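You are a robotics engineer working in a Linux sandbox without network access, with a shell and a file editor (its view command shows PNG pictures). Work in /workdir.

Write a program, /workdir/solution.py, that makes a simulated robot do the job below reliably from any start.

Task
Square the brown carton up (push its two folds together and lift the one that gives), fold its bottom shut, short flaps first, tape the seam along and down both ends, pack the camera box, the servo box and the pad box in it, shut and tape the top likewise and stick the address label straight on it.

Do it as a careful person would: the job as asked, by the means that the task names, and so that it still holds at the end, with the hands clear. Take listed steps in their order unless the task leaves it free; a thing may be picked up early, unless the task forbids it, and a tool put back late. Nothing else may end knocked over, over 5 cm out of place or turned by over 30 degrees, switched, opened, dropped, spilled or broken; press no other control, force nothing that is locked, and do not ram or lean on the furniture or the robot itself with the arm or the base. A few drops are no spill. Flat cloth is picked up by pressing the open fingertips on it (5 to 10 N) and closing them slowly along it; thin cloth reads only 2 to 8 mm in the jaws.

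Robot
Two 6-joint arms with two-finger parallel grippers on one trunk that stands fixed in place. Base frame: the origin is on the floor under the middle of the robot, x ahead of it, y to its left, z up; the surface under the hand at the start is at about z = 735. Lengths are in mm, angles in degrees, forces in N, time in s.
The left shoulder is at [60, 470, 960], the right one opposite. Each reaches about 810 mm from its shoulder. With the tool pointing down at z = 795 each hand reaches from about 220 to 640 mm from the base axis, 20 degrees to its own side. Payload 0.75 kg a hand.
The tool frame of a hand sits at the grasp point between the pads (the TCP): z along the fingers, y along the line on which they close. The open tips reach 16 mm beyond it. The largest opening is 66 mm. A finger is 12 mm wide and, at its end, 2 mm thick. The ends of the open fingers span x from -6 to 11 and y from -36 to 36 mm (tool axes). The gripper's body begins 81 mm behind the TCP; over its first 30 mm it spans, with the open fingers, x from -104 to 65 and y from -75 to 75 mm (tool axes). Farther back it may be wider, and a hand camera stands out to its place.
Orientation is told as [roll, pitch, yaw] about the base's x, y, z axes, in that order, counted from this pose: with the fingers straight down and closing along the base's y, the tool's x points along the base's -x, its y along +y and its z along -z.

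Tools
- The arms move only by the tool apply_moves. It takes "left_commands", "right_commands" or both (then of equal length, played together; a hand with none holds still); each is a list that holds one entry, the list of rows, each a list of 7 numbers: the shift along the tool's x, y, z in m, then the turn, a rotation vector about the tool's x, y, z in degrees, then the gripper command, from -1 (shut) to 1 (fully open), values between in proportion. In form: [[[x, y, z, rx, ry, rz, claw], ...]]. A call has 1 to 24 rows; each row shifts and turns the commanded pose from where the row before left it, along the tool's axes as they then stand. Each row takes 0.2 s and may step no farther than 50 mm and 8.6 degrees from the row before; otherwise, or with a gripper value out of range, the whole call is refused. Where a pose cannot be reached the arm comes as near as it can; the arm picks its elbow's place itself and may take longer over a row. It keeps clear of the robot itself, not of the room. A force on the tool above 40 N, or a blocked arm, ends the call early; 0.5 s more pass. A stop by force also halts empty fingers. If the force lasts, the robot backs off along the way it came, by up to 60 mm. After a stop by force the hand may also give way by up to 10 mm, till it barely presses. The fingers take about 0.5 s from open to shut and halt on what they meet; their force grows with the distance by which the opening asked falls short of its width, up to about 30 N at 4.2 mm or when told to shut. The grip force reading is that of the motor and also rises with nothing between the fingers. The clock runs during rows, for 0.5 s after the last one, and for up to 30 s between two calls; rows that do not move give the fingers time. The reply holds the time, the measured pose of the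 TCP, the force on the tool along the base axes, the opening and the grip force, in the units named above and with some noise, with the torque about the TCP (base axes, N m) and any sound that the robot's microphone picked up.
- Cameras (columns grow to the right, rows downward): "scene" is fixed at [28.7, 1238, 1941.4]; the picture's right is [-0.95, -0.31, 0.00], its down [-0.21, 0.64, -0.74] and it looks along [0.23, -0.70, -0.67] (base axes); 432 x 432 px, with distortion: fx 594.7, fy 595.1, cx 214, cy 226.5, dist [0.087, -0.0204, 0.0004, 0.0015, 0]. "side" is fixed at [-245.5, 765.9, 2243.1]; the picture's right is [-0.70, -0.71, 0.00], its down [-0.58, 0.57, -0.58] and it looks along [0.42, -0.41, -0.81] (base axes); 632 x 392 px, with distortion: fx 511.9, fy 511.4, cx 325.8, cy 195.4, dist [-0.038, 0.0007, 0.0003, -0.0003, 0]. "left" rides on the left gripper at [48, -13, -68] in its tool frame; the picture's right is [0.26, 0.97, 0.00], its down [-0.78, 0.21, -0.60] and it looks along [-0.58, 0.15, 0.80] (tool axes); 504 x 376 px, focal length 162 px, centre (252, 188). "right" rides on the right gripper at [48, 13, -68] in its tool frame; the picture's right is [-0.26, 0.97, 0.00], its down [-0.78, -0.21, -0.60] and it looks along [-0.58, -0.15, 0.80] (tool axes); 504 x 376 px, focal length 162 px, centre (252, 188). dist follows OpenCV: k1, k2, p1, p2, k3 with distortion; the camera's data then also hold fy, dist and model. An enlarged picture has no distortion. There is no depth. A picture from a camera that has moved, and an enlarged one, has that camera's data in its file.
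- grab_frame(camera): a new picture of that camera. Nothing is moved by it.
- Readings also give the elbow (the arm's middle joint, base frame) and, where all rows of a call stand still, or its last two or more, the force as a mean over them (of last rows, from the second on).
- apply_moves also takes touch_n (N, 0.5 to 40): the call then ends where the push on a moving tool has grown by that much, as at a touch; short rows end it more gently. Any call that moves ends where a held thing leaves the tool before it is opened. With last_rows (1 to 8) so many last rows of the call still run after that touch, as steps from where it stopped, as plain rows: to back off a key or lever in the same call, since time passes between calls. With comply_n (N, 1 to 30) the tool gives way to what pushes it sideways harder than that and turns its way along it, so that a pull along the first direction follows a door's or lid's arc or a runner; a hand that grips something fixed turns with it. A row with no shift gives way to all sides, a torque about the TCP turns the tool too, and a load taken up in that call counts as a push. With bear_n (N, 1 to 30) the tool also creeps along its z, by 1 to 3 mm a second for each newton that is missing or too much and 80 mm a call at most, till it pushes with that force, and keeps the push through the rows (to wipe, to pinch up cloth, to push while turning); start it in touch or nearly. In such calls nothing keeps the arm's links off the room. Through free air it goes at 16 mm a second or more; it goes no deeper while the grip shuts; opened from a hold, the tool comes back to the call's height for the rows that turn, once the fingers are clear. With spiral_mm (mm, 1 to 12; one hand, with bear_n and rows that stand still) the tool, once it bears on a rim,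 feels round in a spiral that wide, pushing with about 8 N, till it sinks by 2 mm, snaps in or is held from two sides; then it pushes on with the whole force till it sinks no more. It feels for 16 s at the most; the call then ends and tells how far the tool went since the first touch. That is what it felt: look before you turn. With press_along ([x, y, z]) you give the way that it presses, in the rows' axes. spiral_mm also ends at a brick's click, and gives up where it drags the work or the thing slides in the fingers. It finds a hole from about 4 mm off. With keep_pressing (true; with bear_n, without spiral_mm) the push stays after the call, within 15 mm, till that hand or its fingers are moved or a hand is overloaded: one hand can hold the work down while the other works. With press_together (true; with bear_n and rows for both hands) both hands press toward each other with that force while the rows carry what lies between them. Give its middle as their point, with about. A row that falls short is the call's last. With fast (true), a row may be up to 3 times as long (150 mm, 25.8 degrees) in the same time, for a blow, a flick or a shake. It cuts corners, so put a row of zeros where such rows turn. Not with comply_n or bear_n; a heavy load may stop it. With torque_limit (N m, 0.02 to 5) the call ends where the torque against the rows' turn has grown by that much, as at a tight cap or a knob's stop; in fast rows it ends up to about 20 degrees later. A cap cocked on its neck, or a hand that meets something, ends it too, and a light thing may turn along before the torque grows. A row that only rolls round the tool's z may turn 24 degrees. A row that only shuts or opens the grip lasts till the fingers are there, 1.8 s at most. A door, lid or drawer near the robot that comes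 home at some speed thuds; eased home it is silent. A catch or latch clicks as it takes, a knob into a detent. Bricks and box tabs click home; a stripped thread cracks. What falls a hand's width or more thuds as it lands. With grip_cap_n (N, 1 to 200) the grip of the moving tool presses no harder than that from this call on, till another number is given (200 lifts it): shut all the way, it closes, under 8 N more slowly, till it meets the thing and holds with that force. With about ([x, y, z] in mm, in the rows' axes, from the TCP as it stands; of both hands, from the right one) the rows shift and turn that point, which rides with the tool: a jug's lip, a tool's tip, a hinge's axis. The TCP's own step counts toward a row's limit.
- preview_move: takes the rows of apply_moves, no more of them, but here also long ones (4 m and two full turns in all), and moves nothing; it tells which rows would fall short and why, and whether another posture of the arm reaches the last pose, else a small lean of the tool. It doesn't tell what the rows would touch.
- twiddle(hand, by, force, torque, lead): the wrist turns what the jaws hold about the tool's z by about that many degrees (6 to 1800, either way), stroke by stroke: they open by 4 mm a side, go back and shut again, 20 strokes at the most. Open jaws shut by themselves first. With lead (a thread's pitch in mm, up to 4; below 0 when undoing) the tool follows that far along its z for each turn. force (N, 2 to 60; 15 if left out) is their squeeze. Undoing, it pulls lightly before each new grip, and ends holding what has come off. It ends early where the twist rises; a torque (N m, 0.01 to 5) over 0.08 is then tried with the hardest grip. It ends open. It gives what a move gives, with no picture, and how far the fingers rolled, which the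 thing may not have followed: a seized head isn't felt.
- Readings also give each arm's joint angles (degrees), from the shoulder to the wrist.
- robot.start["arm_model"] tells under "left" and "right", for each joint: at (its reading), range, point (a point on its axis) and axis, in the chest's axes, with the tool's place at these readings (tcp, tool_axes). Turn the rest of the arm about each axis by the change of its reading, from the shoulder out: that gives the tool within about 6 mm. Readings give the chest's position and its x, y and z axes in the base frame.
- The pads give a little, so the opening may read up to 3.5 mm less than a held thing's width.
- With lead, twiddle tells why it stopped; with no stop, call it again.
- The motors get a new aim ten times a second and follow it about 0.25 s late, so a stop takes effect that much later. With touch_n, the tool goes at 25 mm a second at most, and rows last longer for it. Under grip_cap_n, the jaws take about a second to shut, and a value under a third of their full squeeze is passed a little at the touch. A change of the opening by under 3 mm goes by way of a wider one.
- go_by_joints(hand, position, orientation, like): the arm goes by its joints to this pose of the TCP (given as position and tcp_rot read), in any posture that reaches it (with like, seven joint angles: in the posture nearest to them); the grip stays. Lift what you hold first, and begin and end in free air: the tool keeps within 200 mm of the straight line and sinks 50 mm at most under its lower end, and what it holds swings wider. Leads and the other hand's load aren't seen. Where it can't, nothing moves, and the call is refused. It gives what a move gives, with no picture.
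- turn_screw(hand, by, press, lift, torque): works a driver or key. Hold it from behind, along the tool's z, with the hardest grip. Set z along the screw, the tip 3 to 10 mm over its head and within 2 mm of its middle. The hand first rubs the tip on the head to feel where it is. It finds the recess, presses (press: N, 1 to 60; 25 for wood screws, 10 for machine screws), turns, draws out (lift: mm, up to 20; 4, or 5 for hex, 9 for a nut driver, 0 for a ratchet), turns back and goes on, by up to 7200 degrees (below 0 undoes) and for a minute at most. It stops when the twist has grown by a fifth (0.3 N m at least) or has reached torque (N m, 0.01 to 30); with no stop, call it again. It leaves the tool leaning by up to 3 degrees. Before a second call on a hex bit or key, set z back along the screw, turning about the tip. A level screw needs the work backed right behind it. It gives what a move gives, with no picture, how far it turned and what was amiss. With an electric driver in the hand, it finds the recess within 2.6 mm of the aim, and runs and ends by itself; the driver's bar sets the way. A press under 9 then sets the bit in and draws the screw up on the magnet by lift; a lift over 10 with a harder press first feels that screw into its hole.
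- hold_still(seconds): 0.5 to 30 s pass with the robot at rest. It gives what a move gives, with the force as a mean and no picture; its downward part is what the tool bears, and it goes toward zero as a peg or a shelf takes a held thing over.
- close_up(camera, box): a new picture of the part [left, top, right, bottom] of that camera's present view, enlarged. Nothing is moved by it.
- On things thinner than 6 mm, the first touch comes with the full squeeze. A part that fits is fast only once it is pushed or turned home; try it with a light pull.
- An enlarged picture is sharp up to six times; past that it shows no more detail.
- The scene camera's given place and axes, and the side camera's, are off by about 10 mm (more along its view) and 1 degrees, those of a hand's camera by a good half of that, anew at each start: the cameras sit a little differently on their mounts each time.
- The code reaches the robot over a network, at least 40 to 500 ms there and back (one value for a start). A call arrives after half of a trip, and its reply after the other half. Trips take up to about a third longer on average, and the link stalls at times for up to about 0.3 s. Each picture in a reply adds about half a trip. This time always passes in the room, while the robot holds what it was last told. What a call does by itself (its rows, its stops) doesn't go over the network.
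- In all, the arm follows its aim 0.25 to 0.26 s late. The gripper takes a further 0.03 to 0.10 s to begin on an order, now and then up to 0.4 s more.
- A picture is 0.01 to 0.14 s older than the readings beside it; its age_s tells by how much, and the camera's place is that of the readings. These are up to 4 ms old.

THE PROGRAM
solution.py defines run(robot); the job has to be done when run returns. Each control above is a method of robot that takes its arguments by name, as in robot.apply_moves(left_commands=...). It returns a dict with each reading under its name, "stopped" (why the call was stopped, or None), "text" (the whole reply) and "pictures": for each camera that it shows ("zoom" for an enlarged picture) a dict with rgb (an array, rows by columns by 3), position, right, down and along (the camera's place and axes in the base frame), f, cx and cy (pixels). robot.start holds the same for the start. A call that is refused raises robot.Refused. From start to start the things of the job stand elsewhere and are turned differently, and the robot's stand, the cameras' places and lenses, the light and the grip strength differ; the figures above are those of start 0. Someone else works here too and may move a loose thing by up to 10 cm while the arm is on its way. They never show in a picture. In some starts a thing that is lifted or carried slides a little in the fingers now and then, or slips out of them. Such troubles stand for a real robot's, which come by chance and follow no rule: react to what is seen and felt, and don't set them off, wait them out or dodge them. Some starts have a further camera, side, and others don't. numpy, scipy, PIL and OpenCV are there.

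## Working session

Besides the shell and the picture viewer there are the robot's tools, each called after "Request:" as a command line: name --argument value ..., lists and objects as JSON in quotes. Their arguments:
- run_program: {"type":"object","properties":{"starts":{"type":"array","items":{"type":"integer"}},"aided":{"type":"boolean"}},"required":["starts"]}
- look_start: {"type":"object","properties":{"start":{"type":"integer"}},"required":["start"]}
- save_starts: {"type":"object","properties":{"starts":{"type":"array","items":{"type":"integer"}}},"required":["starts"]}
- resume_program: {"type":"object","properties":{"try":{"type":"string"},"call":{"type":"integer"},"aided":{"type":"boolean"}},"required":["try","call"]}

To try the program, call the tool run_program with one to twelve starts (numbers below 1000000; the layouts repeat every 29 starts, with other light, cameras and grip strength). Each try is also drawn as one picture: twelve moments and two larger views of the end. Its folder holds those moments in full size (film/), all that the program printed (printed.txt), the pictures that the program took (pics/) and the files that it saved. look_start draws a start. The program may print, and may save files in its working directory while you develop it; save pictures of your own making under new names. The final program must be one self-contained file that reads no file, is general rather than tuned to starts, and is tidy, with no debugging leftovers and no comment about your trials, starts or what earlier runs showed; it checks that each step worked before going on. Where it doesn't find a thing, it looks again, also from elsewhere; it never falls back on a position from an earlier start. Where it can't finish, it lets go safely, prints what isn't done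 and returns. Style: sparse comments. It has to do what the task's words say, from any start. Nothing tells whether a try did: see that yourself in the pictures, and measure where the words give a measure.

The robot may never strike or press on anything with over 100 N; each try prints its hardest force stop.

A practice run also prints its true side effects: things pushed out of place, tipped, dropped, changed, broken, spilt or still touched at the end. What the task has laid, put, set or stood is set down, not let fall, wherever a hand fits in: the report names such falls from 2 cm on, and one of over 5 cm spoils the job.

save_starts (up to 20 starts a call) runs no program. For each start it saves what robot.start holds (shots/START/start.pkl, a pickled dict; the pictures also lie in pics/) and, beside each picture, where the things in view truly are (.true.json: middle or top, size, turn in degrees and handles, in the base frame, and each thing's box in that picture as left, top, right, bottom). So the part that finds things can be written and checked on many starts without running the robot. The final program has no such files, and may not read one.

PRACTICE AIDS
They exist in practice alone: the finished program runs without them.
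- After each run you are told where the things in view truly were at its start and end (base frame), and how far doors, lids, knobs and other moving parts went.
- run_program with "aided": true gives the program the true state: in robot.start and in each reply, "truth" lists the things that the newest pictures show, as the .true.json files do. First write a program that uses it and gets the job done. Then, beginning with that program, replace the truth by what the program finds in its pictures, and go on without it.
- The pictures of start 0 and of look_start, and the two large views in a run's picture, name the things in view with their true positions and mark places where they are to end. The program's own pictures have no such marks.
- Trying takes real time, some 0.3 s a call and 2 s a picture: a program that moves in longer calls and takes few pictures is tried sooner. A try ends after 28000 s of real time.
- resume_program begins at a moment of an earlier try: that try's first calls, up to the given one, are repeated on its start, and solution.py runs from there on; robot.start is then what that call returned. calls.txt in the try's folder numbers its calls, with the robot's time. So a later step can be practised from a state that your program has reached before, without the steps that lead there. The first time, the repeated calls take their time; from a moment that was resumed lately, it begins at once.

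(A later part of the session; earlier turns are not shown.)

```bash
cd /workdir; cat dev/src/a_geometry.py dev/src/b_vision.py
```

```text
"""Makes up a carton, packs three boxes in it, tapes it shut and labels it. Units: mm, degrees, N."""
import re
from contextlib import suppress
from itertools import product
from typing import Callable, NamedTuple

import cv2
import numpy as np
from scipy import ndimage
from scipy.spatial.transform import Rotation

LEFT, RIGHT = 'left', 'right'
SIDE = {LEFT: 1, RIGHT: -1}
OTHER = {LEFT: RIGHT, RIGHT: LEFT}
EX, EY, EZ = np.eye(3)
ZERO = np.zeros(3)
TABLE = 735.0
norm = np.linalg.norm


class Trouble(Exception):
    """A step did not go as planned."""


class Refusal(Trouble):
    """The robot turned a call down, and nothing moved."""


# ---------------------------------------------------------------- geometry

def vec(*values):
    return np.array(values, float)


def unit(v):
    return v / norm(v)


def sin(angle):
    return np.sin(np.radians(angle))


def cos(angle):
    return np.cos(np.radians(angle))


def level(heading):
    return vec(cos(heading), sin(heading), 0)


def heading(v):
    return np.degrees(np.arctan2(v[1], v[0]))


def wrap(angle, period=360):
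    return (angle + period / 2) % period - period / 2


def turn(rotation_vector):
    return cv2.Rodrigues(np.radians(rotation_vector))[0]


def turn_between(R0, R1):
    return np.degrees(Rotation.from_matrix(R0.T @ R1).as_rotvec())


def leaning(direction, angle):
    """Straight down, swung toward a level direction."""
    return direction * sin(angle) - EZ * cos(angle)


def aim(z, x):
    y = unit(np.cross(z, x))
    return np.c_[np.cross(y, unit(z)), y, unit(z)]


class Frame(NamedTuple):
    """A level frame with the axes e (along) and w (across, to the left of e)."""
    x: float
    y: float
    yaw: float
    z: float = TABLE

    @property
    def e(self):
        return level(self.yaw)

    @property
    def w(self):
        return level(self.yaw + 90)

    @property
    def R(self):
        return turn(self.yaw * EZ)

    def at(self, along=0, across=0, up=0):
        return vec(self.x, self.y, self.z + up) + along * self.e + across * self.w

    def shifted(self, along, across=0, yaw=0):
        return Frame(*self.at(along, across)[:2], self.yaw + yaw, self.z)

    def toward(self, other, share):
        return Frame(*(vec(*self) + share * (vec(*other) - vec(*self))))

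    def near(self, other, mm, degrees):
        return np.hypot(self.x - other.x, self.y - other.y) < mm and abs(wrap(self.yaw - other.yaw, 180)) < degrees


class Pose(NamedTuple):
    """Where a hand is to be, its opening (None keeps it) and the force that it is to exert."""
    hand: str
    p: np.ndarray
    R: np.ndarray
    jaw: float = None
    push: np.ndarray = ZERO

    def moved(self, shift):
        return self._replace(p=self.p + shift, push=ZERO)

    def opened(self, jaw):
        return self._replace(jaw=jaw)


TIP = vec(2.5, 0, 16)


def fingertip(hand, point, R, normal=ZERO, jaw=0, force=0):
    """The pose whose fingertips touch a surface with this outward normal."""
    stand_off = 5.1 * abs(normal @ R[:, 0]) + 2 * abs(normal @ R[:, 1])
    return Pose(hand, point + stand_off * normal - R @ TIP, R, jaw, -force * normal)


# ---------------------------------------------------------------- kinematics

UPPER_ARM, FOREARM, HAND = vec(59.55, 0, 300), 300.0, 200.0
LOWEST, HIGHEST = vec(-175, -104, 2, -175, -105, -175), vec(175, 70, 178, 175, 126, 175)
FLANGE = np.array([EZ, EY, -EX])
DOWN = np.diag([-1.0, 1.0, -1.0])


def shoulder(hand):
    return vec(60, 470 * SIDE[hand], 960)


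def chain(hand, q):
    """The tool's place and axes, and the axis and a pivot of each joint."""
    mirror = -SIDE[hand]
    R1 = turn(mirror * q[0] * EZ)
    R3 = R1 @ turn((q[1] + q[2] - 90) * EY)
    R4 = R3 @ turn(mirror * q[3] * EX)
    R6 = R4 @ turn(q[4] * EY) @ turn(mirror * q[5] * EX)
    base = shoulder(hand)
    elbow = base + R1 @ turn(q[1] * EY) @ UPPER_ARM
    wrist = elbow + FOREARM * R3[:, 0]
    axes = np.array([mirror * EZ, R1[:, 1], R1[:, 1], mirror * R3[:, 0], R4[:, 1], mirror * R6[:, 0]])
    return wrist + HAND * R6[:, 0], R6 @ FLANGE, axes, np.array([base, base, elbow, wrist, wrist, wrist])


def forward(hand, q):
    return Pose(hand, *chain(hand, q)[:2])


def wrist_reach(pose):
    return pose.p - HAND * pose.R[:, 2] - shoulder(pose.hand)


def postures(pose):
    """Both sets of joint angles that give a pose; out of reach, the arm is stretched toward it."""
    mirror, reach, upper = -SIDE[pose.hand], wrist_reach(pose), norm(UPPER_ARM)
    out, yaw = norm(reach[:2]), heading(reach)
    corner = (upper ** 2 + reach @ reach - FOREARM ** 2) / (2 * upper * norm(reach))
    lean = heading((reach[2], out)) - np.degrees(np.arccos(np.clip(corner, -1, 1)))
    slope = lean + wrap(heading((reach[2] - upper * cos(lean), out - upper * sin(lean))) - lean)
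    lift = lean - heading(UPPER_ARM[::-2])
    M = (turn(yaw * EZ) @ turn((slope - 90) * EY)).T @ pose.R @ FLANGE.T
    twist, bend, roll = heading((-M[2, 0], M[1, 0])), np.degrees(np.arccos(np.clip(M[0, 0], -1, 1))), heading(M[0, :0:-1])
    return [vec(mirror * yaw, lift, slope - lift, mirror * wrap(twist + flip), sign * bend, mirror * wrap(roll + flip))
            for flip, sign in ((0, 1), (180, -1))]


def inverse(pose, near):
    options = postures(pose)
    for q in options:
        q[3:] = near[3:] + wrap(q[3:] - near[3:])
    return min(options, key=lambda q: np.abs(q - near).sum())


def headroom(q):
    return min((q - LOWEST).min(), (HIGHEST - q).min())


def easiest_posture(path):
    """How far a path of poses keeps from joint limits and singularities, and the posture to begin it in."""
    steps = [path[0]]
    for a, b in zip(path, path[1:]):
        swing = turn_between(a.R, b.R)
        count = int(max(norm(b.p - a.p) / 60, norm(swing) / 15)) + 1
        steps += [Pose(a.hand, a.p + t * (b.p - a.p), a.R @ turn(t * swing)) for t in np.arange(1, count + 1) / count]
    rated = []
    for first in postures(path[0]):
        q, ease = first, 40
        for pose in steps:
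            q = inverse(pose, q)
            ease = min(ease, headroom(q), abs(q[4]) - 5, (600 - norm(wrist_reach(pose))) / 2)
        rated.append((ease, first))
    return max(rated, key=lambda r: r[0])


def easiest(options, legs):
    """The first option that leaves the arms enough freedom, or else the most; legs gives its poses for one or both."""
    return max(options, key=lambda option: min(18, *(easiest_posture(path)[0] for path in zip(*legs(option)))))


def within_reach(pose, axis=None, limit=588):
    """Leans the hand about its fingertips, if need be about a given axis, till the arm reaches it."""
    tip = pose.p + pose.R @ TIP
    for _ in range(45):
        reach = wrist_reach(pose)
        if norm(reach) < limit:
            break
        about = np.cross(pose.R[:, 2], reach)
        R = turn(unit(about) if axis is None else np.sign(about @ axis) * axis) @ pose.R
        pose = pose._replace(p=tip - R @ TIP, R=R)
    return pose


def torques(axes, pivots, point, force):
    return (axes * np.cross(point - pivots, force)).sum(1) / 1000


def levers(hand, q):
    """The joint torques of a unit weight each at the elbow, the wrist and the gripper."""
    p, R, axes, pivots = chain(hand, q)
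    masses = (pivots[2], 2), (pivots[3], 3), (p - R @ vec(10, 0, 100), 6)
    return sum(torques(axes, pivots, point, -EZ) * (np.arange(6) < joints) for point, joints in masses)


# ---------------------------------------------------------------- shapes

class Solid:
    """A block or a disc about its own origin, with points and tangents along its edges."""

    def __init__(self, outline, height, step, is_round=False):
        count = len(outline)
        self.is_round = is_round
        self.corners = np.array([(x, y, z) for z in (-height / 2, height / 2) for x, y in outline])
        self.half = np.abs(self.corners).max(0)
        edges = [(k + i, k + (i + 1) % count) for k in (0, count) for i in range(count)]
        points, tangents = [], []
        for a, b in self.corners[edges + [(i, i + count) for i in range(count)]]:
            pieces = round(norm(b - a) / step)
            points += [a + (b - a) * (i + .5) / pieces for i in range(pieces)]
            tangents += [unit(b - a)] * pieces
        self.points, self.tangents = np.array(points), np.array(tangents)

    def distance(self, points):
        beyond = np.abs(points) - self.half
        if self.is_round:
            beyond = np.stack([norm(points[..., :2], axis=-1) - self.half[0], beyond[..., 2]], -1)
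        return norm(np.maximum(beyond, 0), axis=-1) + np.minimum(beyond.max(-1), 0)


def block(x, y, z, step=10):
    return Solid(vec((-x, -y), (x, -y), (x, y), (-x, y)) / 2, z, step)


def disc(radius, height, step=8):
    return Solid([radius * level(a)[:2] for a in range(0, 360, 12)], height, step, True)


def placed(parts, R, origin):
    """A shape is a list of parts: (solid, axes, middle)."""
    return [(solid, R @ axes, origin + R @ middle) for solid, axes, middle in parts]


def upright(solid, *middle):
    return solid, np.eye(3), vec(*middle)


def edge_points(parts):
    return np.vstack([solid.points @ axes.T + middle for solid, axes, middle in parts])


def distance(parts, points):
    return np.min([solid.distance((points - middle) @ axes) for solid, axes, middle in parts], 0)


CARD, FLAP, LONG, SHORT = 3.5, 76, 220, 150
END, FLANK = LONG / 2 + CARD / 2, SHORT / 2 + CARD / 2
RIM_BOTTOM_UP, RIM_UPRIGHT = TABLE + 176.5, TABLE + 102.5
WALLS = block(LONG, CARD, 101, 12), block(SHORT, CARD, 94, 12)
FLAPS = block(LONG - 3, CARD, FLAP, 12), block(SHORT - 8, CARD, FLAP, 12)


def carton(shear, upper, lower):
    """The tube along z. Walls count anticlockwise from the long one at -y; a flap folded inward is at 90."""
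    parts, corner = [], -LONG / 2 * EX - SHORT / 2 * level(shear)
    for i, direction in enumerate((0, shear, 180, 180 + shear)):
        wall, axes = WALLS[i % 2], turn(direction * EZ)
        middle = corner + axes @ vec(wall.half[0], -CARD / 2, 0)
        corner = corner + 2 * wall.half[0] * axes[:, 0]
        parts.append((wall, axes, middle))
        for end, angle in ((1, upper[i]), (-1, lower[i])):
            flap = axes @ turn(-end * angle * EX)
            parts.append((FLAPS[i % 2], flap, middle + end * (wall.half[2] * EZ + FLAP / 2 * flap[:, 2])))
    return parts


def lying_carton(x):
    """x: the middle and heading of the wall on the table, and the angle of the short walls."""
    frame, shear = Frame(*x[:3]), x[3]
    middle = frame.at(SHORT / 2 * cos(shear), 0, CARD + SHORT / 2 * sin(shear))
    return placed(carton(shear, [0] * 4, [0] * 4), np.c_[frame.e, EZ, -frame.w], middle)


def standing_carton(x, rim):
    """x: middle, heading, shear and the angles of the upper flaps."""
    frame, lower = Frame(*x[:3], rim), 90 * (rim == RIM_UPRIGHT)
    return placed(carton(x[3], x[4:], [lower] * 4), frame.R, frame.at(up=-50.5))


GUN_HEIGHT, LABEL_HEIGHT = TABLE + 29, TABLE + 75
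GUN_RED = [upright(block(129, 20.5, 28, 14), -87, -17, -1.4), upright(block(4, 20.6, 28.1, 3), -149.6, -17, -1.4),
           upright(disc(38.3, 3, 4), 38, 10.5, 23.4)]
GUN_BODY = [GUN_RED[0], upright(disc(53, 58, 12), 38, 10.5, 0), upright(block(75, 45, 56, 12), 116.5, -40, 0)]
GUN_GRIP, GUN_ROLLER, GUN_IN_HAND = vec(-35, -16.5, 0), vec(142, -49, 0), np.diag([1.0, -1.0, -1.0])
LABEL = [upright(block(100, 76, .3, 5), 0, 0, 0)]
FEEDER = [upright(block(120, 118, 75), 33, 0, -37.5)]
BOXES = {'camera box': (90, 52, 34), 'servo box': (75, 45, 40), 'pad box': (65, 42, 32)}
GRIPPER = [upright(block(56, 150, 30, 20), 0, 0, -96), upright(block(17, 44, 20, 20), 56.5, 0, -80),
           upright(block(49, 42, 40, 20), -79.5, 0, -115), upright(block(60, 70, 110, 25), 0, 0, -165)]
FINGERS = [upright(block(24, 50, 97, 25), 2.5, 0, -32.5)]
GRIPPER_POINTS = np.vstack([edge_points(GRIPPER)] + [solid.corners + middle for solid, _, middle in GRIPPER])


def hand_points(pose):
    gap = 33 if pose.jaw is None else pose.jaw / 2
    fingers = [TIP + (x * (5.1 + .2 * back), y * (gap + 2 + .41 * back), -back)
               for back, x, y in product((0, 20, 40, 60), (-1, 1), (-1, 1))]
    return np.vstack([GRIPPER_POINTS, fingers]) @ pose.R.T + pose.p


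# ---------------------------------------------------------------- colours

def tint(rgb):
    rgb = rgb + 3
    total = rgb.sum(-1)
    return (rgb[..., 0] - rgb[..., 2]) / total, rgb[..., 1] / total - 1 / 3, total


def brown(rgb):
    warm, green, total = tint(rgb)
    return (warm > .085) & (green > -.05) & (green < .04) & (total > 90)


def blue(rgb):
    warm, green, total = tint(rgb)
    return (warm < -.06) & (np.abs(green + .005) < .025) & (total > 90)


def red(rgb):
    warm, green, total = tint(rgb)
    pure = rgb[..., 1] - rgb[..., 2] < .25 * (rgb[..., 0] - rgb[..., 2])
    return (warm > .14) & (green < -.05) & pure & (total > 60)


def rosy(rgb):
    """Red, even in glare."""
    r, g, b = np.moveaxis(rgb, -1, 0)
    return (r - g > .12 * r + 5) & (g - b < .3 * (r - b))


def teal(rgb):
    warm, green, total = tint(rgb)
    return (warm < -.12) & (green > .04) & (total > 50)


def purple(rgb):
    warm, green, total = tint(rgb)
    return (warm < -.1) & (green < -.05) & (total > 50)


def white(rgb):
    warm, green, total = tint(rgb)
    return (np.abs(warm - .01) < .06) & (np.abs(green) < .025) & (total > 430)


def black(rgb):
    return (rgb.sum(-1) < 200) & (np.ptp(rgb, axis=-1) < 8 + .2 * rgb.max(-1))


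def either(*colours):
    return lambda rgb: np.any([colour(rgb) for colour in colours], 0)


def neither(*colours):
    return lambda rgb: ~np.any([colour(rgb) for colour in colours], 0)


class Look(NamedTuple):
    """A thing's telling colour, and the colours inside and outside its outline."""
    colour: Callable
    inside: Callable
    outside: Callable


FLAT_LOOK = Look(brown, brown, blue)
CARTON_LOOK = Look(brown, brown, neither(brown, black))
GUN_LOOK = Look(red, red, neither(red, black))
HELD_GUN_LOOK = Look(rosy, rosy, neither(rosy))
LABEL_LOOK = Look(white, white, neither(white))
BOX_LOOKS = {name: Look(colour, either(colour, white), either(blue, brown))
             for name, colour in zip(BOXES, (teal, purple, red))}


# ---------------------------------------------------------------- vision

FIXED_ERRORS = [12, 12, 12, 1, 1, 1]
ARM_ERRORS = [5, 5, 5, .6, .6, .6, .8, .6, .5, 3, 1.5, 3]
PICTURE_ERRORS = [.7, .7, .7, .1, .1, .1]
CELL = 5
GRID = np.stack(np.meshgrid(np.arange(150, 950, CELL), np.arange(-700, 750, CELL), [0.0], indexing='ij'), -1)[:, :, 0]


class Rig:
    """Corrections to each camera's mount (shift, turn) and, for the hands, to the joint readings."""

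    def __init__(self, cameras):
        self.slots, self.spread = {}, []
        for camera in cameras:
            errors = ARM_ERRORS if camera in SIDE else FIXED_ERRORS
            self.slots[camera] = slice(len(self.spread), len(self.spread) + len(errors))
            self.spread = self.spread + errors
        self.values = np.zeros(len(self.spread))

    def __getitem__(self, camera):
        return self.values[self.slots[camera]]


class View:
    """A picture and the corrected place of its camera."""

    def __init__(self, rig, camera, picture, joints=None):
        self.rig, self.camera, self.joints = rig, camera, joints
        self.rgb = picture['rgb'].astype('f4')
        self.size = vec(*self.rgb.shape[1::-1])
        self.focal, self.centre = float(picture['f']), vec(picture['cx'], picture['cy']) - .5
        u, _, v = np.linalg.svd(np.c_[picture['right'], picture['down'], picture['along']])
        p, R = (ZERO, np.eye(3)) if joints is None else chain(camera, joints)[:2]
        self.mount = R.T @ (vec(*picture['position']) - p), R.T @ u @ v
        self.place(np.zeros(6))

    def place(self, slack):
        errors, self.slack = self.rig[self.camera], slack
        self.carrier = (ZERO, np.eye(3)) if self.joints is None else chain(self.camera, self.joints + errors[6:])
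        p, R = self.carrier[:2]
        self.position = p + R @ (self.mount[0] + errors[:3]) + slack[:3]
        self.R = turn(slack[3:]) @ R @ turn(errors[3:6]) @ self.mount[1]

    def jacobian(self):
        """How the camera shifts and turns with the rig's values."""
        J = np.zeros((6, len(self.rig.values)))
        own = J[:, self.rig.slots[self.camera]]
        own[:3, :3] = own[3:, 3:6] = self.carrier[1]
        if self.joints is not None:
            axes, pivots = self.carrier[2:]
            own[:, 6:] = np.c_[np.radians(np.cross(axes, self.position - pivots)), axes].T
        return J

    def project(self, points):
        d = (points - self.position) @ self.R
        return d[..., :2] / np.maximum(d[..., 2:], 1) * self.focal + self.centre, d[..., 2]

    def sample(self, pixels):
        flat = pixels.reshape(-1, pixels.shape[-2], 2).astype('f4')
        rgb = cv2.remap(self.rgb, flat[..., 0], flat[..., 1], cv2.INTER_LINEAR, borderValue=0)
        return rgb.reshape(*pixels.shape[:-1], 3)

    def colours(self, points):
        return self.sample(self.project(points)[0])

    def outline(self, parts):
        """The indices of the edge points on the silhouette, their pixels, outward normals and depths."""
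        points = edge_points(parts)
        pixels, depth = self.project(points)
        along = self.project(points + np.vstack([solid.tangents @ axes.T for solid, axes, _ in parts]))[0] - pixels
        seen = np.flatnonzero((depth > 25) & (pixels > 2).all(1) & (pixels < self.size - 3).all(1))
        normals = along[seen, ::-1] * vec(1, -1) / np.maximum(norm(along[seen], axis=1, keepdims=True), 1e-9)
        probes = pixels[seen] + vec(.2, 3, -.2, -3)[:, None, None] * normals
        covered = np.zeros(probes.shape[:2], bool)
        for solid, axes, middle in parts:
            corners, z = self.project(np.vstack([solid.corners, solid.points]) @ axes.T + middle)
            corners = corners[z > 15] if z.min() < 15 else corners[:len(solid.corners)]
            if len(corners) > 2:
                hull = corners[cv2.convexHull(corners.astype('f4'), returnPoints=False)[:, 0]]
                inward = (np.roll(hull, -1, 0) - hull)[:, ::-1] * vec(-1, 1)
                covered |= (probes @ inward.T >= (hull * inward).sum(1)).all(-1)
        ahead, behind = covered[:2].any(0), covered[2:].any(0)
        normals[ahead] *= -1
        on = ahead != behind
        return seen[on], pixels[seen[on]], normals[on], depth[seen[on]]

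    def match(self, parts, look, reach):
        """The silhouette points that have a fitting colour edge within reach, its pixels and its normals."""
        index, pixels, normals, depth = self.outline(parts)
        self.expected = len(index)
        if not len(index):
            return index, pixels, normals
        reach = (reach * self.focal / depth)[:, None]
        step = np.maximum(reach / 14, .7)
        rgb = self.sample(pixels[:, None] + (np.arange(-17, 18) * step)[..., None] * normals[:, None])
        away = np.abs(np.arange(-14, 15)) * step / (reach + 1)
        score = norm(rgb[:, 2:-4] - rgb[:, 4:-2], axis=2) * (1 - .4 * away) * (away < 1)
        score *= look.inside(rgb[:, :-6]) & look.outside(rgb[:, 6:])
        rows, best = np.arange(len(index)), score.argmax(1)
        ramp = rgb[rows[:, None], best[:, None] + np.arange(7)] - rgb[rows, best + 6][:, None]
        share = np.clip((ramp * ramp[:, :1]).sum(2) / np.maximum((ramp[:, :1] ** 2).sum(2), 1), 0, 1)
        edge = pixels + (best - 17.5 + share.sum(1))[:, None] * step * normals
        found = score[rows, best] > 8
        return index[found], edge[found], normals[found]


def fit(views, shape, look, guess, spread, reaches=(16, 8, 4, 2.5), rig=None):
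    """Fits the parameters of a shape, and the rig if given, to the edges in the views.

    Returns them with the share of the outline that each view confirms."""
    guess, x, count = vec(*guess), vec(*guess), len(guess)
    shared = count + (len(rig.values) if rig else 0)
    prior = np.r_[spread, rig.spread if rig else [], PICTURE_ERRORS * len(views)] ** -2.0
    for view in views:
        view.place(np.zeros(6))
    for reach in reaches:
        matches = [view.match(shape(x), look, reach) for view in views]
        for _ in range(3):
            points = edge_points(shape(x))
            slopes = np.stack([edge_points(shape(x + .01 * d)) - points for d in np.eye(count)], -1) / .01
            normal, support = np.diag(prior), np.zeros(len(views))
            gradient = prior * np.concatenate([x - guess, rig.values if rig else []] + [v.slack for v in views])
            for i, (view, (index, edge, across)) in enumerate(zip(views, matches)):
                pixels, depth = view.project(points[index])
                miss, scale = ((pixels - edge) * across).sum(1), view.focal / depth
                pull = np.c_[across * view.focal, -((pixels - view.centre) * across).sum(1)] / depth[:, None] @ view.R.T
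                camera = -np.c_[pull, np.radians(np.cross(points[index] - view.position, pull))]
                J = np.c_[np.einsum('ni,nij->nj', pull, slopes[index]), camera @ view.jacobian()[:, :shared - count], camera]
                weight = 1 / (np.maximum(.5, reach / 5 * scale) ** 2 + miss ** 2)
                at = np.r_[:shared, shared + 6 * i:shared + 6 * i + 6]
                normal[np.ix_(at, at)] += J.T @ (J * weight[:, None])
                gradient[at] += J.T @ (weight * miss)
                support[i] = (np.abs(miss) < 2 * scale).sum() / max(view.expected, 20)
            step = -np.linalg.solve(normal, gradient)
            x += step[:count]
            if rig:
                rig.values += step[count:shared]
            for view, change in zip(views, step[shared:].reshape(-1, 6)):
                view.place(view.slack + change)
    return x, support


def strip_contrast(view, middle, normal, across):
    """How much warmer in hue a strip through a point of the carton is than the card beside it."""
    view.place(np.zeros(6))
    if unit(view.position - middle) @ normal < .15:
        return 0
    line = middle + np.linspace(-10, 10, 5)[:, None] * np.cross(across, normal)
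    strip, card = (view.colours(line + vec(*offsets)[:, None, None] * across).reshape(-1, 3)
                   for offsets in ((-12, -6, 6, 12), (-52, -42, 42, 52)))
    if brown(card).mean() < .5:
        return 0
    return np.median(tint(strip)[0]) - np.median(tint(card[brown(card)])[0])


def search(views, shape, look, yaws, near, allowed):
    """The place (x, y, yaw) in the allowed cells where a shape's shadow best covers its colour."""
    plane = GRID + near[2] * EZ
    seen = [view.colours(plane) for view in views]
    seen = [.6 * look.inside(rgb).astype('f4') + .4 * look.colour(rgb).astype('f4') for rgb in seen]
    best = []
    for yaw in yaws:
        parts = shape(vec(near[0], near[1], yaw))
        score = np.zeros(plane.shape[:2], 'f4')
        for view, mask in zip(views, seen):
            stamp = np.zeros((141, 141), 'u1')
            for solid, axes, middle in parts:
                rays = solid.corners @ axes.T + middle - view.position
                shadow = view.position + rays * (near[2] - view.position[2]) / np.minimum(rays[:, 2:], -20)
                cv2.fillConvexPoly(stamp, cv2.convexHull(((shadow - near)[:, 1::-1] / CELL + 70.5).astype('i4')), 1)
            kernel = (2.0 * stamp - cv2.dilate(stamp, np.ones((7, 7), 'u1'))) / max(stamp.sum(), 1)
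            score += cv2.filter2D(mask, -1, kernel.astype('f4'), borderType=cv2.BORDER_CONSTANT)
        cell = np.unravel_index(np.where(allowed, score, -9).argmax(), score.shape)
        best.append((score[cell], *plane[cell][:2], yaw))
    return vec(*max(best)[1:])
```

```bash
cd /workdir; cat dev/src/c_motion.py dev/src/d_poses.py
```

```text
# ---------------------------------------------------------------- motion

GIVE = vec(.35, .28, .12, .8, .3, 4)  # degrees per N m
DETOURS = (12, 0), (25, 0), (12, 25), (25, 25), (25, 50), (40, 50)


def claw(opening):
    return float(np.clip(opening / 33 - 1, -1, 1))


def between(q0, q1, step):
    count = int(np.abs(q1 - q0).max() / step) + 1
    return [q0 + t * (q1 - q0) for t in np.arange(1, count + 1) / count]


class Arm:
    """Turns true joint angles into commands that allow for the joints' offsets, sag and friction."""

    def __init__(self, hand, rig):
        self.hand, self.rig = hand, rig
        self.jaw, self.weight, self.contact = 66, 0, TIP
        self.way = np.zeros(6)

    def restart(self, q, command):
        self.q, self.command, self.trim, self.push = q, command, np.zeros(6), ZERO

    @property
    def goal(self):
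        return forward(self.hand, self.q)._replace(jaw=self.jaw, push=self.push)

    def solve(self, pose, near):
        q = inverse(pose, near)
        if headroom(q) < 0 or norm(forward(self.hand, q).p - pose.p) > 2:
            raise Trouble(f'the {self.hand} hand cannot reach {pose.p.round()}')
        return q

    def corrected(self):
        p, R, axes, pivots = chain(self.hand, self.q)
        own, load = levers(self.hand, self.q), torques(axes, pivots, p + 60 * R[:, 0], -self.weight * EZ)
        sag = own * vec(0, 1.05, .5, 5, 3, 0) + vec(.04, .2, .1, 0, -.08, .1) + GIVE * load
        friction = vec(.22, .4 + .75 * abs(own[1]) + .13 * abs(load[1]), .5, .22, .32, .3)
        lead = GIVE * torques(axes, pivots, p + R @ self.contact, self.push)
        q = self.q - self.rig[self.hand][6:] - sag + friction * self.way + self.trim + lead
        return np.clip(q, LOWEST + .3, HIGHEST - .3)

    def row(self, q, jaw, push):
        self.way = np.clip(self.way + (q - self.q) / .15, -1, 1)
        self.trim *= np.exp(-np.abs(q - self.q) / 10)
        self.q, self.jaw, self.push = q, jaw, push
        was, to = self.command, forward(self.hand, self.corrected())
        shift, swing = was.R.T @ (to.p - was.p), turn_between(was.R, to.R)
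        shift, swing = shift / max(1, norm(shift) / 49.5), swing / max(1, norm(swing) / 8.55)
        self.command = Pose(self.hand, was.p + was.R @ shift, was.R @ turn(swing))
        return [*(shift / 1000).tolist(), *swing.tolist(), claw(jaw)]


class Body:
    """The robot's arms and cameras."""

    def __init__(self, robot):
        self.robot, self.reply, self.heard = robot, robot.start, []
        pictures = robot.start['pictures']
        self.rig = Rig(dict.fromkeys([*SIDE, *pictures]))
        self.fixed = [View(self.rig, camera, pictures[camera]) for camera in pictures if camera not in SIDE]
        self.arms = {hand: Arm(hand, self.rig) for hand in SIDE}
        self.restart()

    def call(self, control, **arguments):
        try:
            reply = getattr(self.robot, control)(**arguments)
        except self.robot.Refused as refusal:
            raise Refusal(str(refusal))
        self.reply = {**self.reply, **reply}
        for sounds in re.findall(r'heard: (.*)', reply['text']):
            self.heard += re.findall(r'\w+', sounds)
        return reply

    def reading(self, hand):
        R = Rotation.from_euler('xyz', self.reply[hand + '_tcp_rot'], degrees=True).as_matrix() @ DOWN
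        return Pose(hand, vec(*self.reply[hand + '_position']), R)

    def read_joints(self, hand):
        return inverse(self.reading(hand), np.delete(vec(*self.reply[hand + '_joint angles']), 2))

    def joints(self, hand):
        return self.read_joints(hand) + self.rig[hand][6:]

    def pose(self, hand):
        return forward(hand, self.joints(hand))

    def opening(self, hand):
        return self.reply[hand + '_opening']

    def restart(self):
        for hand, arm in self.arms.items():
            arm.restart(self.joints(hand), self.reading(hand))

    def check(self, hands):
        if self.reply['stopped']:
            self.restart()
            raise Trouble(self.reply['stopped'])
        for hand in hands:
            if norm(self.pose(hand).p - self.arms[hand].goal.p) > 35:
                raise Trouble(f'the {hand} hand is held back')

    def send(self, tracks):
        for i in range(0, max(map(len, tracks.values())), 24):
            self.call('apply_moves', **{hand + '_commands': [[self.arms[hand].row(*step) for step in track[i:i + 24]]]
                                        for hand, track in tracks.items()})
            self.check(tracks)

    def go(self, *legs, speed=150):
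        """Moves in straight lines; a leg is one pose, or a list of one for each hand."""
        legs = [[leg] if isinstance(leg, Pose) else leg for leg in legs]
        now = {pose.hand: self.arms[pose.hand].goal for leg in legs for pose in leg}
        joints, tracks = {hand: self.arms[hand].q for hand in now}, {hand: [] for hand in now}
        for leg in legs:
            to = {**now, **{pose.hand: pose.opened(now[pose.hand].jaw) if pose.jaw is None else pose for pose in leg}}
            swing = {hand: turn_between(now[hand].R, to[hand].R) for hand in now}
            count = 1 + int(max(max(norm(to[hand].p - was.p) / (.2 * speed), norm(swing[hand]) / min(7, speed / 12),
                                    norm(to[hand].push - was.push) / 4) for hand, was in now.items()))
            for t in np.arange(1, count + 1) / count:
                poses = [Pose(hand, was.p + t * (to[hand].p - was.p), was.R @ turn(t * swing[hand])) for hand, was in now.items()]
                solved = {pose.hand: self.arms[pose.hand].solve(pose, joints[pose.hand]) for pose in poses}
                rows = 1 + int(max(np.abs(solved[hand] - joints[hand]).max() for hand in now) / 10)
                for (hand, was), k in product(now.items(), np.arange(1, rows + 1) / rows):
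                    push = was.push + t * (to[hand].push - was.push)
                    tracks[hand].append((joints[hand] + k * (solved[hand] - joints[hand]), to[hand].jaw, push))
                joints = solved
            now = to
        self.send(tracks)

    def swing(self, hand, *stops):
        """Moves by the joints through postures, smoothly enough for a load."""
        track = [self.arms[hand].q]
        for q in stops:
            poses = [forward(hand, track[-1] + t * (q - track[-1])) for t in np.linspace(0, 1, 9)]
            rows = 8 * max(max(norm(a.p - b.p) / 40, norm(turn_between(a.R, b.R)) / 7.5) for a, b in zip(poses, poses[1:]))
            track += between(track[-1], q, min(10, np.abs(q - track[-1]).max() / (rows + 1) + .01))
        self.send({hand: [(q, self.arms[hand].jaw, ZERO) for q in track[1:]]})

    def jump(self, hand, q):
        arm = self.arms[hand]
        was = dict(vars(arm))
        arm.way = np.sign(q - self.joints(hand))
        arm.restart(q, None)
        like = arm.corrected()
        arm.command = forward(hand, like)
        angles = Rotation.from_matrix(arm.command.R @ DOWN).as_euler('xyz', degrees=True)
        try:
            self.call('go_by_joints', hand=hand, position=arm.command.p.tolist(), orientation=angles.tolist(),
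                      like=np.insert(like, 2, 0).tolist())
        except Refusal:
            vars(arm).update(was)
            return False
        self.check([hand])
        return True

    def travel(self, hand, goal, gap):
        """Moves the empty hand to a posture, by a detour where the direct way passes too near to things."""
        arm, other = self.arms[hand], self.arms[OTHER[hand]].goal
        start, other_hand = arm.q, placed(GRIPPER, other.R, other.p)

        def room(joints):
            points = np.vstack([hand_points(forward(hand, q).opened(arm.jaw)) for q in joints])
            return min(gap(points).min(), distance(other_hand, points).min() - 15, points[:, 2].min() - TABLE)

        routes = [[goal]] + [[q - vec(out, lift, 0, 0, 0, 0) for q in (start, goal)] + [goal] for lift, out in DETOURS]
        wanted, rated = min(30, .8 * room([start, goal]) - 2), []
        for route in routes:
            rated.append((room([q for a, b in zip([start] + route, route) for q in between(a, b, 4)]), route))
            if rated[-1][0] >= wanted:
                break
        for stop in max(rated, key=lambda r: r[0])[1]:
            there = np.abs(stop - arm.q).max() < .5
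            for stride in 100, 360, 40:
                there = there or all(self.jump(hand, q) for q in between(arm.q, stop, stride))
            if not there:
                self.swing(hand, stop)

    def trim(self, *hands):
        """Lets the next moves make up for what the free hands now lack of their goals."""
        for hand in hands:
            self.arms[hand].trim += .9 * (self.arms[hand].q - self.joints(hand))

    def jaws(self, hand, opening):
        arm = self.arms[hand]
        self.send({hand: [(arm.q, opening, arm.push)] * 4})
        return self.opening(hand)

    def wait(self, seconds):
        self.call('hold_still', seconds=seconds)

    def view(self, hand):
        picture = self.call('grab_frame', camera=hand)['pictures'][hand]
        return View(self.rig, hand, picture, self.read_joints(hand))

    def look(self, point, radius, hands=SIDE):
        """Views from the hands, and of the place from each fixed camera that has it in its picture."""
        views = [self.view(hand) for hand in hands]
        for wide in self.fixed:
            wide.place(np.zeros(6))
            pixel, depth = wide.project(point)
            low, high = (np.clip(pixel + k * radius * wide.focal / depth, 0, wide.size) for k in (-1, 1))
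            if (high - low).min() > 30:
                zoom = self.call('close_up', camera=wide.camera, box=[int(v) for v in (*low, *high)])
                views.append(View(self.rig, wide.camera, zoom['pictures']['zoom']))
        return views


# ---------------------------------------------------------------- the bench

class Kind(NamedTuple):
    """A loose thing: the parts it is known by, its bulk, the height of its origin and the hand on its side."""
    parts: list
    bulk: list
    z: float
    look: Look
    yaws: range
    hand: str


def box_kind(name, size):
    parts = [upright(block(*size, 5), 0, 0, 0)]
    return Kind(parts, parts, TABLE + size[2] / 2, BOX_LOOKS[name], range(0, 180, 12), LEFT)


FLAT = placed(lying_carton((0, 0, 0, 2)), np.eye(3), -TABLE * EZ)
KINDS = {'carton': Kind(FLAT, [upright(block(377, 253, 12, 25), 75, 0, 6)], TABLE, FLAT_LOOK, range(-176, 0, 8), LEFT),
         'tape gun': Kind(GUN_RED, GUN_BODY, GUN_HEIGHT, GUN_LOOK, range(-180, 180, 10), RIGHT),
         'label': Kind(LABEL, FEEDER, LABEL_HEIGHT, LABEL_LOOK, range(-90, 90, 10), RIGHT),
         **{name: box_kind(name, size) for name, size in BOXES.items()}}


def put(parts, frame):
    return placed(parts, frame.R, frame.at())


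class Bench:
    """The room that things take up. Till it is mapped, the table counts as full."""

    def __init__(self):
        self.field, self.edge = None, None
        self.bulk = {'robot': [upright(block(370, 1200, 100, 100), 0, 0, 783)],
                     'unknown': [upright(block(800, 1500, 90, 100), 600, 0, 780),
                                 upright(block(400, 1500, 300, 100), 790, 0, 880)]}

    def map(self, views):
        """Where no view shows the table and no known thing lies, something stands that rises away from its foot."""
        del self.bulk['unknown']
        table = GRID + TABLE * EZ
        votes = sum(blue(view.colours(table)) * (1 if view.camera in SIDE else 2) for view in views)
        ahead = np.abs(GRID[0, :, 1]) < 450
        self.edge = GRID[((votes > 1)[:, ahead].mean(1) > .25).argmax(), 0, 0]
        taken = (votes < 2) & (self.gap(table + 15 * EZ) > 25) & (GRID[..., 0] > self.edge + 20)
        taken = ndimage.binary_opening(taken, iterations=2, border_value=1)
        height = taken * np.minimum(25 + 2 * CELL * ndimage.distance_transform_edt(taken), 280)
        self.field = ndimage.distance_transform_edt(height[::2, ::2, None] <= np.arange(0, 400, 2 * CELL), 2 * CELL)

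    def gap(self, points, *ignored):
        gaps = distance([part for name, parts in self.bulk.items() if name not in ignored for part in parts], points)
        if self.field is None:
            return gaps
        cells = np.moveaxis(points - GRID[0, 0] - TABLE * EZ, -1, 0) / (2 * CELL)
        return np.minimum(gaps, ndimage.map_coordinates(self.field, cells, order=1, mode='nearest') - CELL)


# ---------------------------------------------------------------- poses

def resting(hand):
    return Pose(hand, vec(330, 320 * SIDE[hand], 1040), aim(vec(.05, -.76 * SIDE[hand], -.65), -EX))


def lookout(hand, x=340, y=340):
    return Pose(hand, vec(x, y * SIDE[hand], 1020), aim(leaning(EX, 15), -EX))


def inspecting(rim):
    """The right hand where it sees the carton's top and far end."""
    p = rim.at(215, -150, 130)
    return Pose(RIGHT, p, aim(rim.at(80, 0, -40) - p, -EX))


def calibration_postures(hand, target, gap):
    """Postures of wide variety that look at the target, each followed by the one nearest to it."""
    random, found = np.random.default_rng(0), []
    while len(found) < 12:
        p = vec(random.uniform(280, 520), target[1] + SIDE[hand] * random.uniform(-120, 380), random.uniform(880, 1030))
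        z = unit(target - p + vec(*random.normal(0, 50, 2), 0))
        pose = Pose(hand, p, aim(z, level(random.uniform(0, 360))))
        q = postures(pose)[int(random.random() < .3)]
        if z[2] < -.35 and min(headroom(q), abs(q[4]) - 4, q[2] - 20) > 10 and gap(hand_points(pose)).min() > 25:
            found.append(q)
    ordered = [postures(lookout(hand))[0]]
    while found:
        ordered.append(found.pop(int(np.argmin([norm(q - ordered[-1]) for q in found]))))
    return ordered[1:]


def pressing(hand, point, force=0, jaw=0):
    """Fingertips on a level surface, the hand leaning toward its shoulder."""
    away = level(heading(point - shoulder(hand)))
    R = within_reach(fingertip(hand, point, aim(leaning(away, 10), -away)), limit=575).R
    return fingertip(hand, point, R, EZ, jaw, force)


def dragging(flat, up, force=0):
    return [pressing(hand, flat.at(along, 0, top + up), force) for hand, along, top in ((LEFT, -60, 9), (RIGHT, 190, 12.5))]


def stopping(flat, hand, angle, inward=0):
    """The fingertip that keeps the carton from sliding; it climbs as the wall next to it rises."""
    share = np.clip((angle - 40) / 45, 0, 1)
    R = aim(leaning(flat.e, 25 + 18 * share), -flat.w * SIDE[hand])
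    along, up = 30 * share * level(angle)[:2]
    return fingertip(hand, flat.at(inward - LONG / 2 + along, 0, .5 + up), R, EZ)


def lifting(flat, hand, angle, off=0):
    """The fingertip under the wall that ends in the fold that gives."""
    radial, normal = flat.e * cos(angle) + EZ * sin(angle), flat.e * sin(angle) - EZ * cos(angle)
    R = aim(leaning(-flat.e, 30 + 35 * np.clip((angle - 45) / 90, 0, 1)), flat.e)
    return fingertip(hand, flat.at(LONG / 2 + 5, 0, CARD) + 140 * radial + (CARD + off) * normal, R, normal)


def straddling(flat, hand, slant, angle, force=0, off=0):
    """The fingertips on either side of the tube's upper corner, pressing down along its wall."""
    radial, outward = (flat.e * cos(a) + EZ * sin(a) for a in (angle, angle / 2))
    off += (CARD - 12 * cos(angle / 2)) / sin(angle / 2)
    point = flat.at(LONG / 2, 0, CARD) + SHORT * radial + off * outward
    back = flat.w * SIDE[hand]
    return fingertip(hand, point, aim(-outward - slant * back, back), jaw=24)._replace(push=-force * radial)


def shearing(flat, hand, angle, up, force=0):
    """The fingertips on the wall that lies on top, where they do not tip the tube."""
    point = flat.at(SHORT * cos(angle) + 55, 0, 2 * CARD + SHORT * sin(angle) + up)
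    return fingertip(hand, point, aim(leaning(flat.e, 30), -flat.w * SIDE[hand]), EZ, 0, force)


def clamping(middle, roll, gap, force=0):
    """Both open hands against the short walls, rolled about the carton's length."""
    poses = []
    for hand in SIDE:
        inward = middle.e * SIDE[hand]
        R = turn(roll * middle.e) @ aim(leaning(inward, 63), EZ * SIDE[hand])
        poses.append(fingertip(hand, middle.at() - (LONG / 2 + CARD + gap) * inward, R, -inward, 66, force))
    return poses


def tucking(rim, hand, inside, up, lean=12):
    """The fingertips at the short flap on the hand's side, so far inside of its hinge and above it."""
    inward = rim.e * SIDE[hand]
    point = rim.at(0, -8 * (rim.z == RIM_UPRIGHT), up - CARD) - (END - inside) * inward
    return within_reach(fingertip(hand, point, aim(leaning(inward, lean), -rim.w)), rim.e, 590)


def on_long_flap(rim, hand, R, angle, radius, face):
    """A fingertip on the outer (1) or inner (-1) face of the long flap on the hand's side."""
    inward = -rim.w * SIDE[hand]
    radial, normal = inward * sin(angle) + EZ * cos(angle), face * (EZ * sin(angle) - inward * cos(angle))
    return fingertip(hand, rim.at() - FLANK * inward + radius * radial + 2 * normal, R, normal)


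def folding(rim, angle, radius=55):
    return [on_long_flap(rim, LEFT, aim(leaning(level(rim.yaw - 40), 50), -EZ), angle, radius, 1),
            on_long_flap(rim, RIGHT, aim(leaning(level(rim.yaw + 70), 30), EZ), angle, radius, 1)]


def spreading(rim, angle, radius=52):
    axes = {hand: aim(leaning(-rim.w * SIDE[hand], 10), level(rim.yaw + x)) for hand, x in ((LEFT, -90), (RIGHT, 105))}
    return [within_reach(on_long_flap(rim, hand, R, angle, radius, -1)) for hand, R in axes.items()]


def pinching(rim, up, jaw):
    """The left hand at the top edge of the upright long flap on its side."""
    return Pose(LEFT, rim.at(-60, FLANK, 56.5 + up), aim(leaning(rim.e, 50), -EZ), jaw)


def flipping(middle, roll, tilt, gap, force=0):
    """The left fingertips as a pivot on one long wall, the open right hand turning the other."""
    w, reach = middle.w, SHORT / 2 + CARD + gap
    pivot = aim(leaning(level(middle.yaw - 65), 54), -middle.e)
    crank = turn((roll + 20) * w) @ aim(leaning(w, 90 - tilt), EZ)
    return [fingertip(LEFT, middle.at(0, reach), pivot, w, 0, force),
            fingertip(RIGHT, middle.at(0, -reach), crank, -w, 66, force)]


def on_top(rim, along, across, up):
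    return rim.at(along, across, CARD / 2 + up)


def holding(rim, up, force=0):
    """The open left hand on both long flaps."""
    return fingertip(LEFT, on_top(rim, -45, 0, up), aim(leaning(level(rim.yaw - 10), 27), -EZ), EZ, 66, force)


def steadying(rim, up, force=0):
    """The left fingertips on the top, beside the tape."""
    return dabbing(rim, 28, 48, up, force)


class Grip(NamedTuple):
    """A held thing's axes and origin in the tool's frame."""
    R: np.ndarray
    p: np.ndarray

    def pose(self, hand, R, origin, jaw=None):
        """The hand's pose that gives the thing these axes and this origin."""
        tool = R @ self.R.T
        return Pose(hand, origin - tool @ self.p, tool, jaw)

    def slid(self, x, z, pitch, twist=0):
        R = turn(vec(0, pitch, twist))
        return Grip(R @ self.R, R @ self.p + vec(x, 0, z))


GUN_GRIPPED = Grip(GUN_IN_HAND, -GUN_IN_HAND @ GUN_GRIP)
GUN_WEIGHT = 4.2
FAR_END, NEAR_END = (145, -50, -30), (-125, -50, 56)
WRIST_OVER = vec(25, -5, 105, -25, 10, -20)


def rolling(rim, grip, along, up, lean, push=ZERO, twist=0):
    """The gun upright with its roller's axis at a place over the seam; twist makes up for the pads' give."""
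    ahead = rim.e * sin(lean) - EZ * cos(lean)
    R = np.c_[ahead, np.cross(ahead, rim.w), -rim.w]
    pose = grip.pose(RIGHT, R, on_top(rim, along, 0, up) - R @ GUN_ROLLER)
    return pose._replace(R=turn(-twist * rim.w) @ pose.R, push=push)


def carried_points(pose, grip, parts):
    return edge_points(placed(placed(parts, *grip), pose.R, pose.p))


# Along and across the carton, and the hand's lean away from the nearer wall.
SEATS = {'camera box': (31, 10, 0), 'servo box': (-30, -36.5, 10), 'pad box': (-30, 41.5, -10)}
FLOOR = TABLE + 2 * CARD


def box_grips(name, height):
    lean = turn(SEATS[name][2] * EY)
    tools = [lean @ DOWN @ turn(roll * EZ) for roll in (0, 180)]
    return [Grip(tool.T, -tool.T @ vec(0, 0, height / 2 + 1)) for tool in tools]


def packing(rim, name, grip, height):
    """From over the carton's side down to the box's seat."""
    along, across, _ = SEATS[name]
    seat = FLOOR + height / 2 + .5 - rim.z
    places = (-15, 120, 105), (-10, 0, 95), (.4 * along, .6 * across, seat + 62), (along, across, seat + 46), (along, across, seat)
    return [within_reach(grip.pose(LEFT, turn((rim.yaw + 90) * EZ), rim.at(*place)), limit=594) for place in places]


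LABEL_SEAT = 0, -32
# The fingertips' way from the label's seat: along, up, lean and opening.
LAYING = ((-22, 130), (-22, 80), (-25, 55), (-34, 37, 55), (-37, 24, 52), (-38, 18, 50), (-38, 17, 50, 10),
          (-60, 18, 50), (-72, 24, 50), (-72, 80, 50))


def label_seat(rim):
    return rim.shifted(*LABEL_SEAT)._replace(z=rim.z + CARD / 2)


def label_pinch(label, roll, along, up, lean=58, jaw=None):
    """The right hand at the near edge of a label, its jaws above and below it."""
    R = aim(leaning(label.e, lean) * cos(40) + label.w * sin(40), label.w) @ turn(roll * EZ)
    return fingertip(RIGHT, label.at(along, 0, up), R, jaw=jaw)


def dabbing(rim, along, across, up, force=0):
    point = on_top(rim, along, across, up)
    R = within_reach(fingertip(LEFT, point, aim(leaning(level(rim.yaw - 60), 34), -EZ)), limit=580).R
    return fingertip(LEFT, point, R, EZ, 0, force)
```

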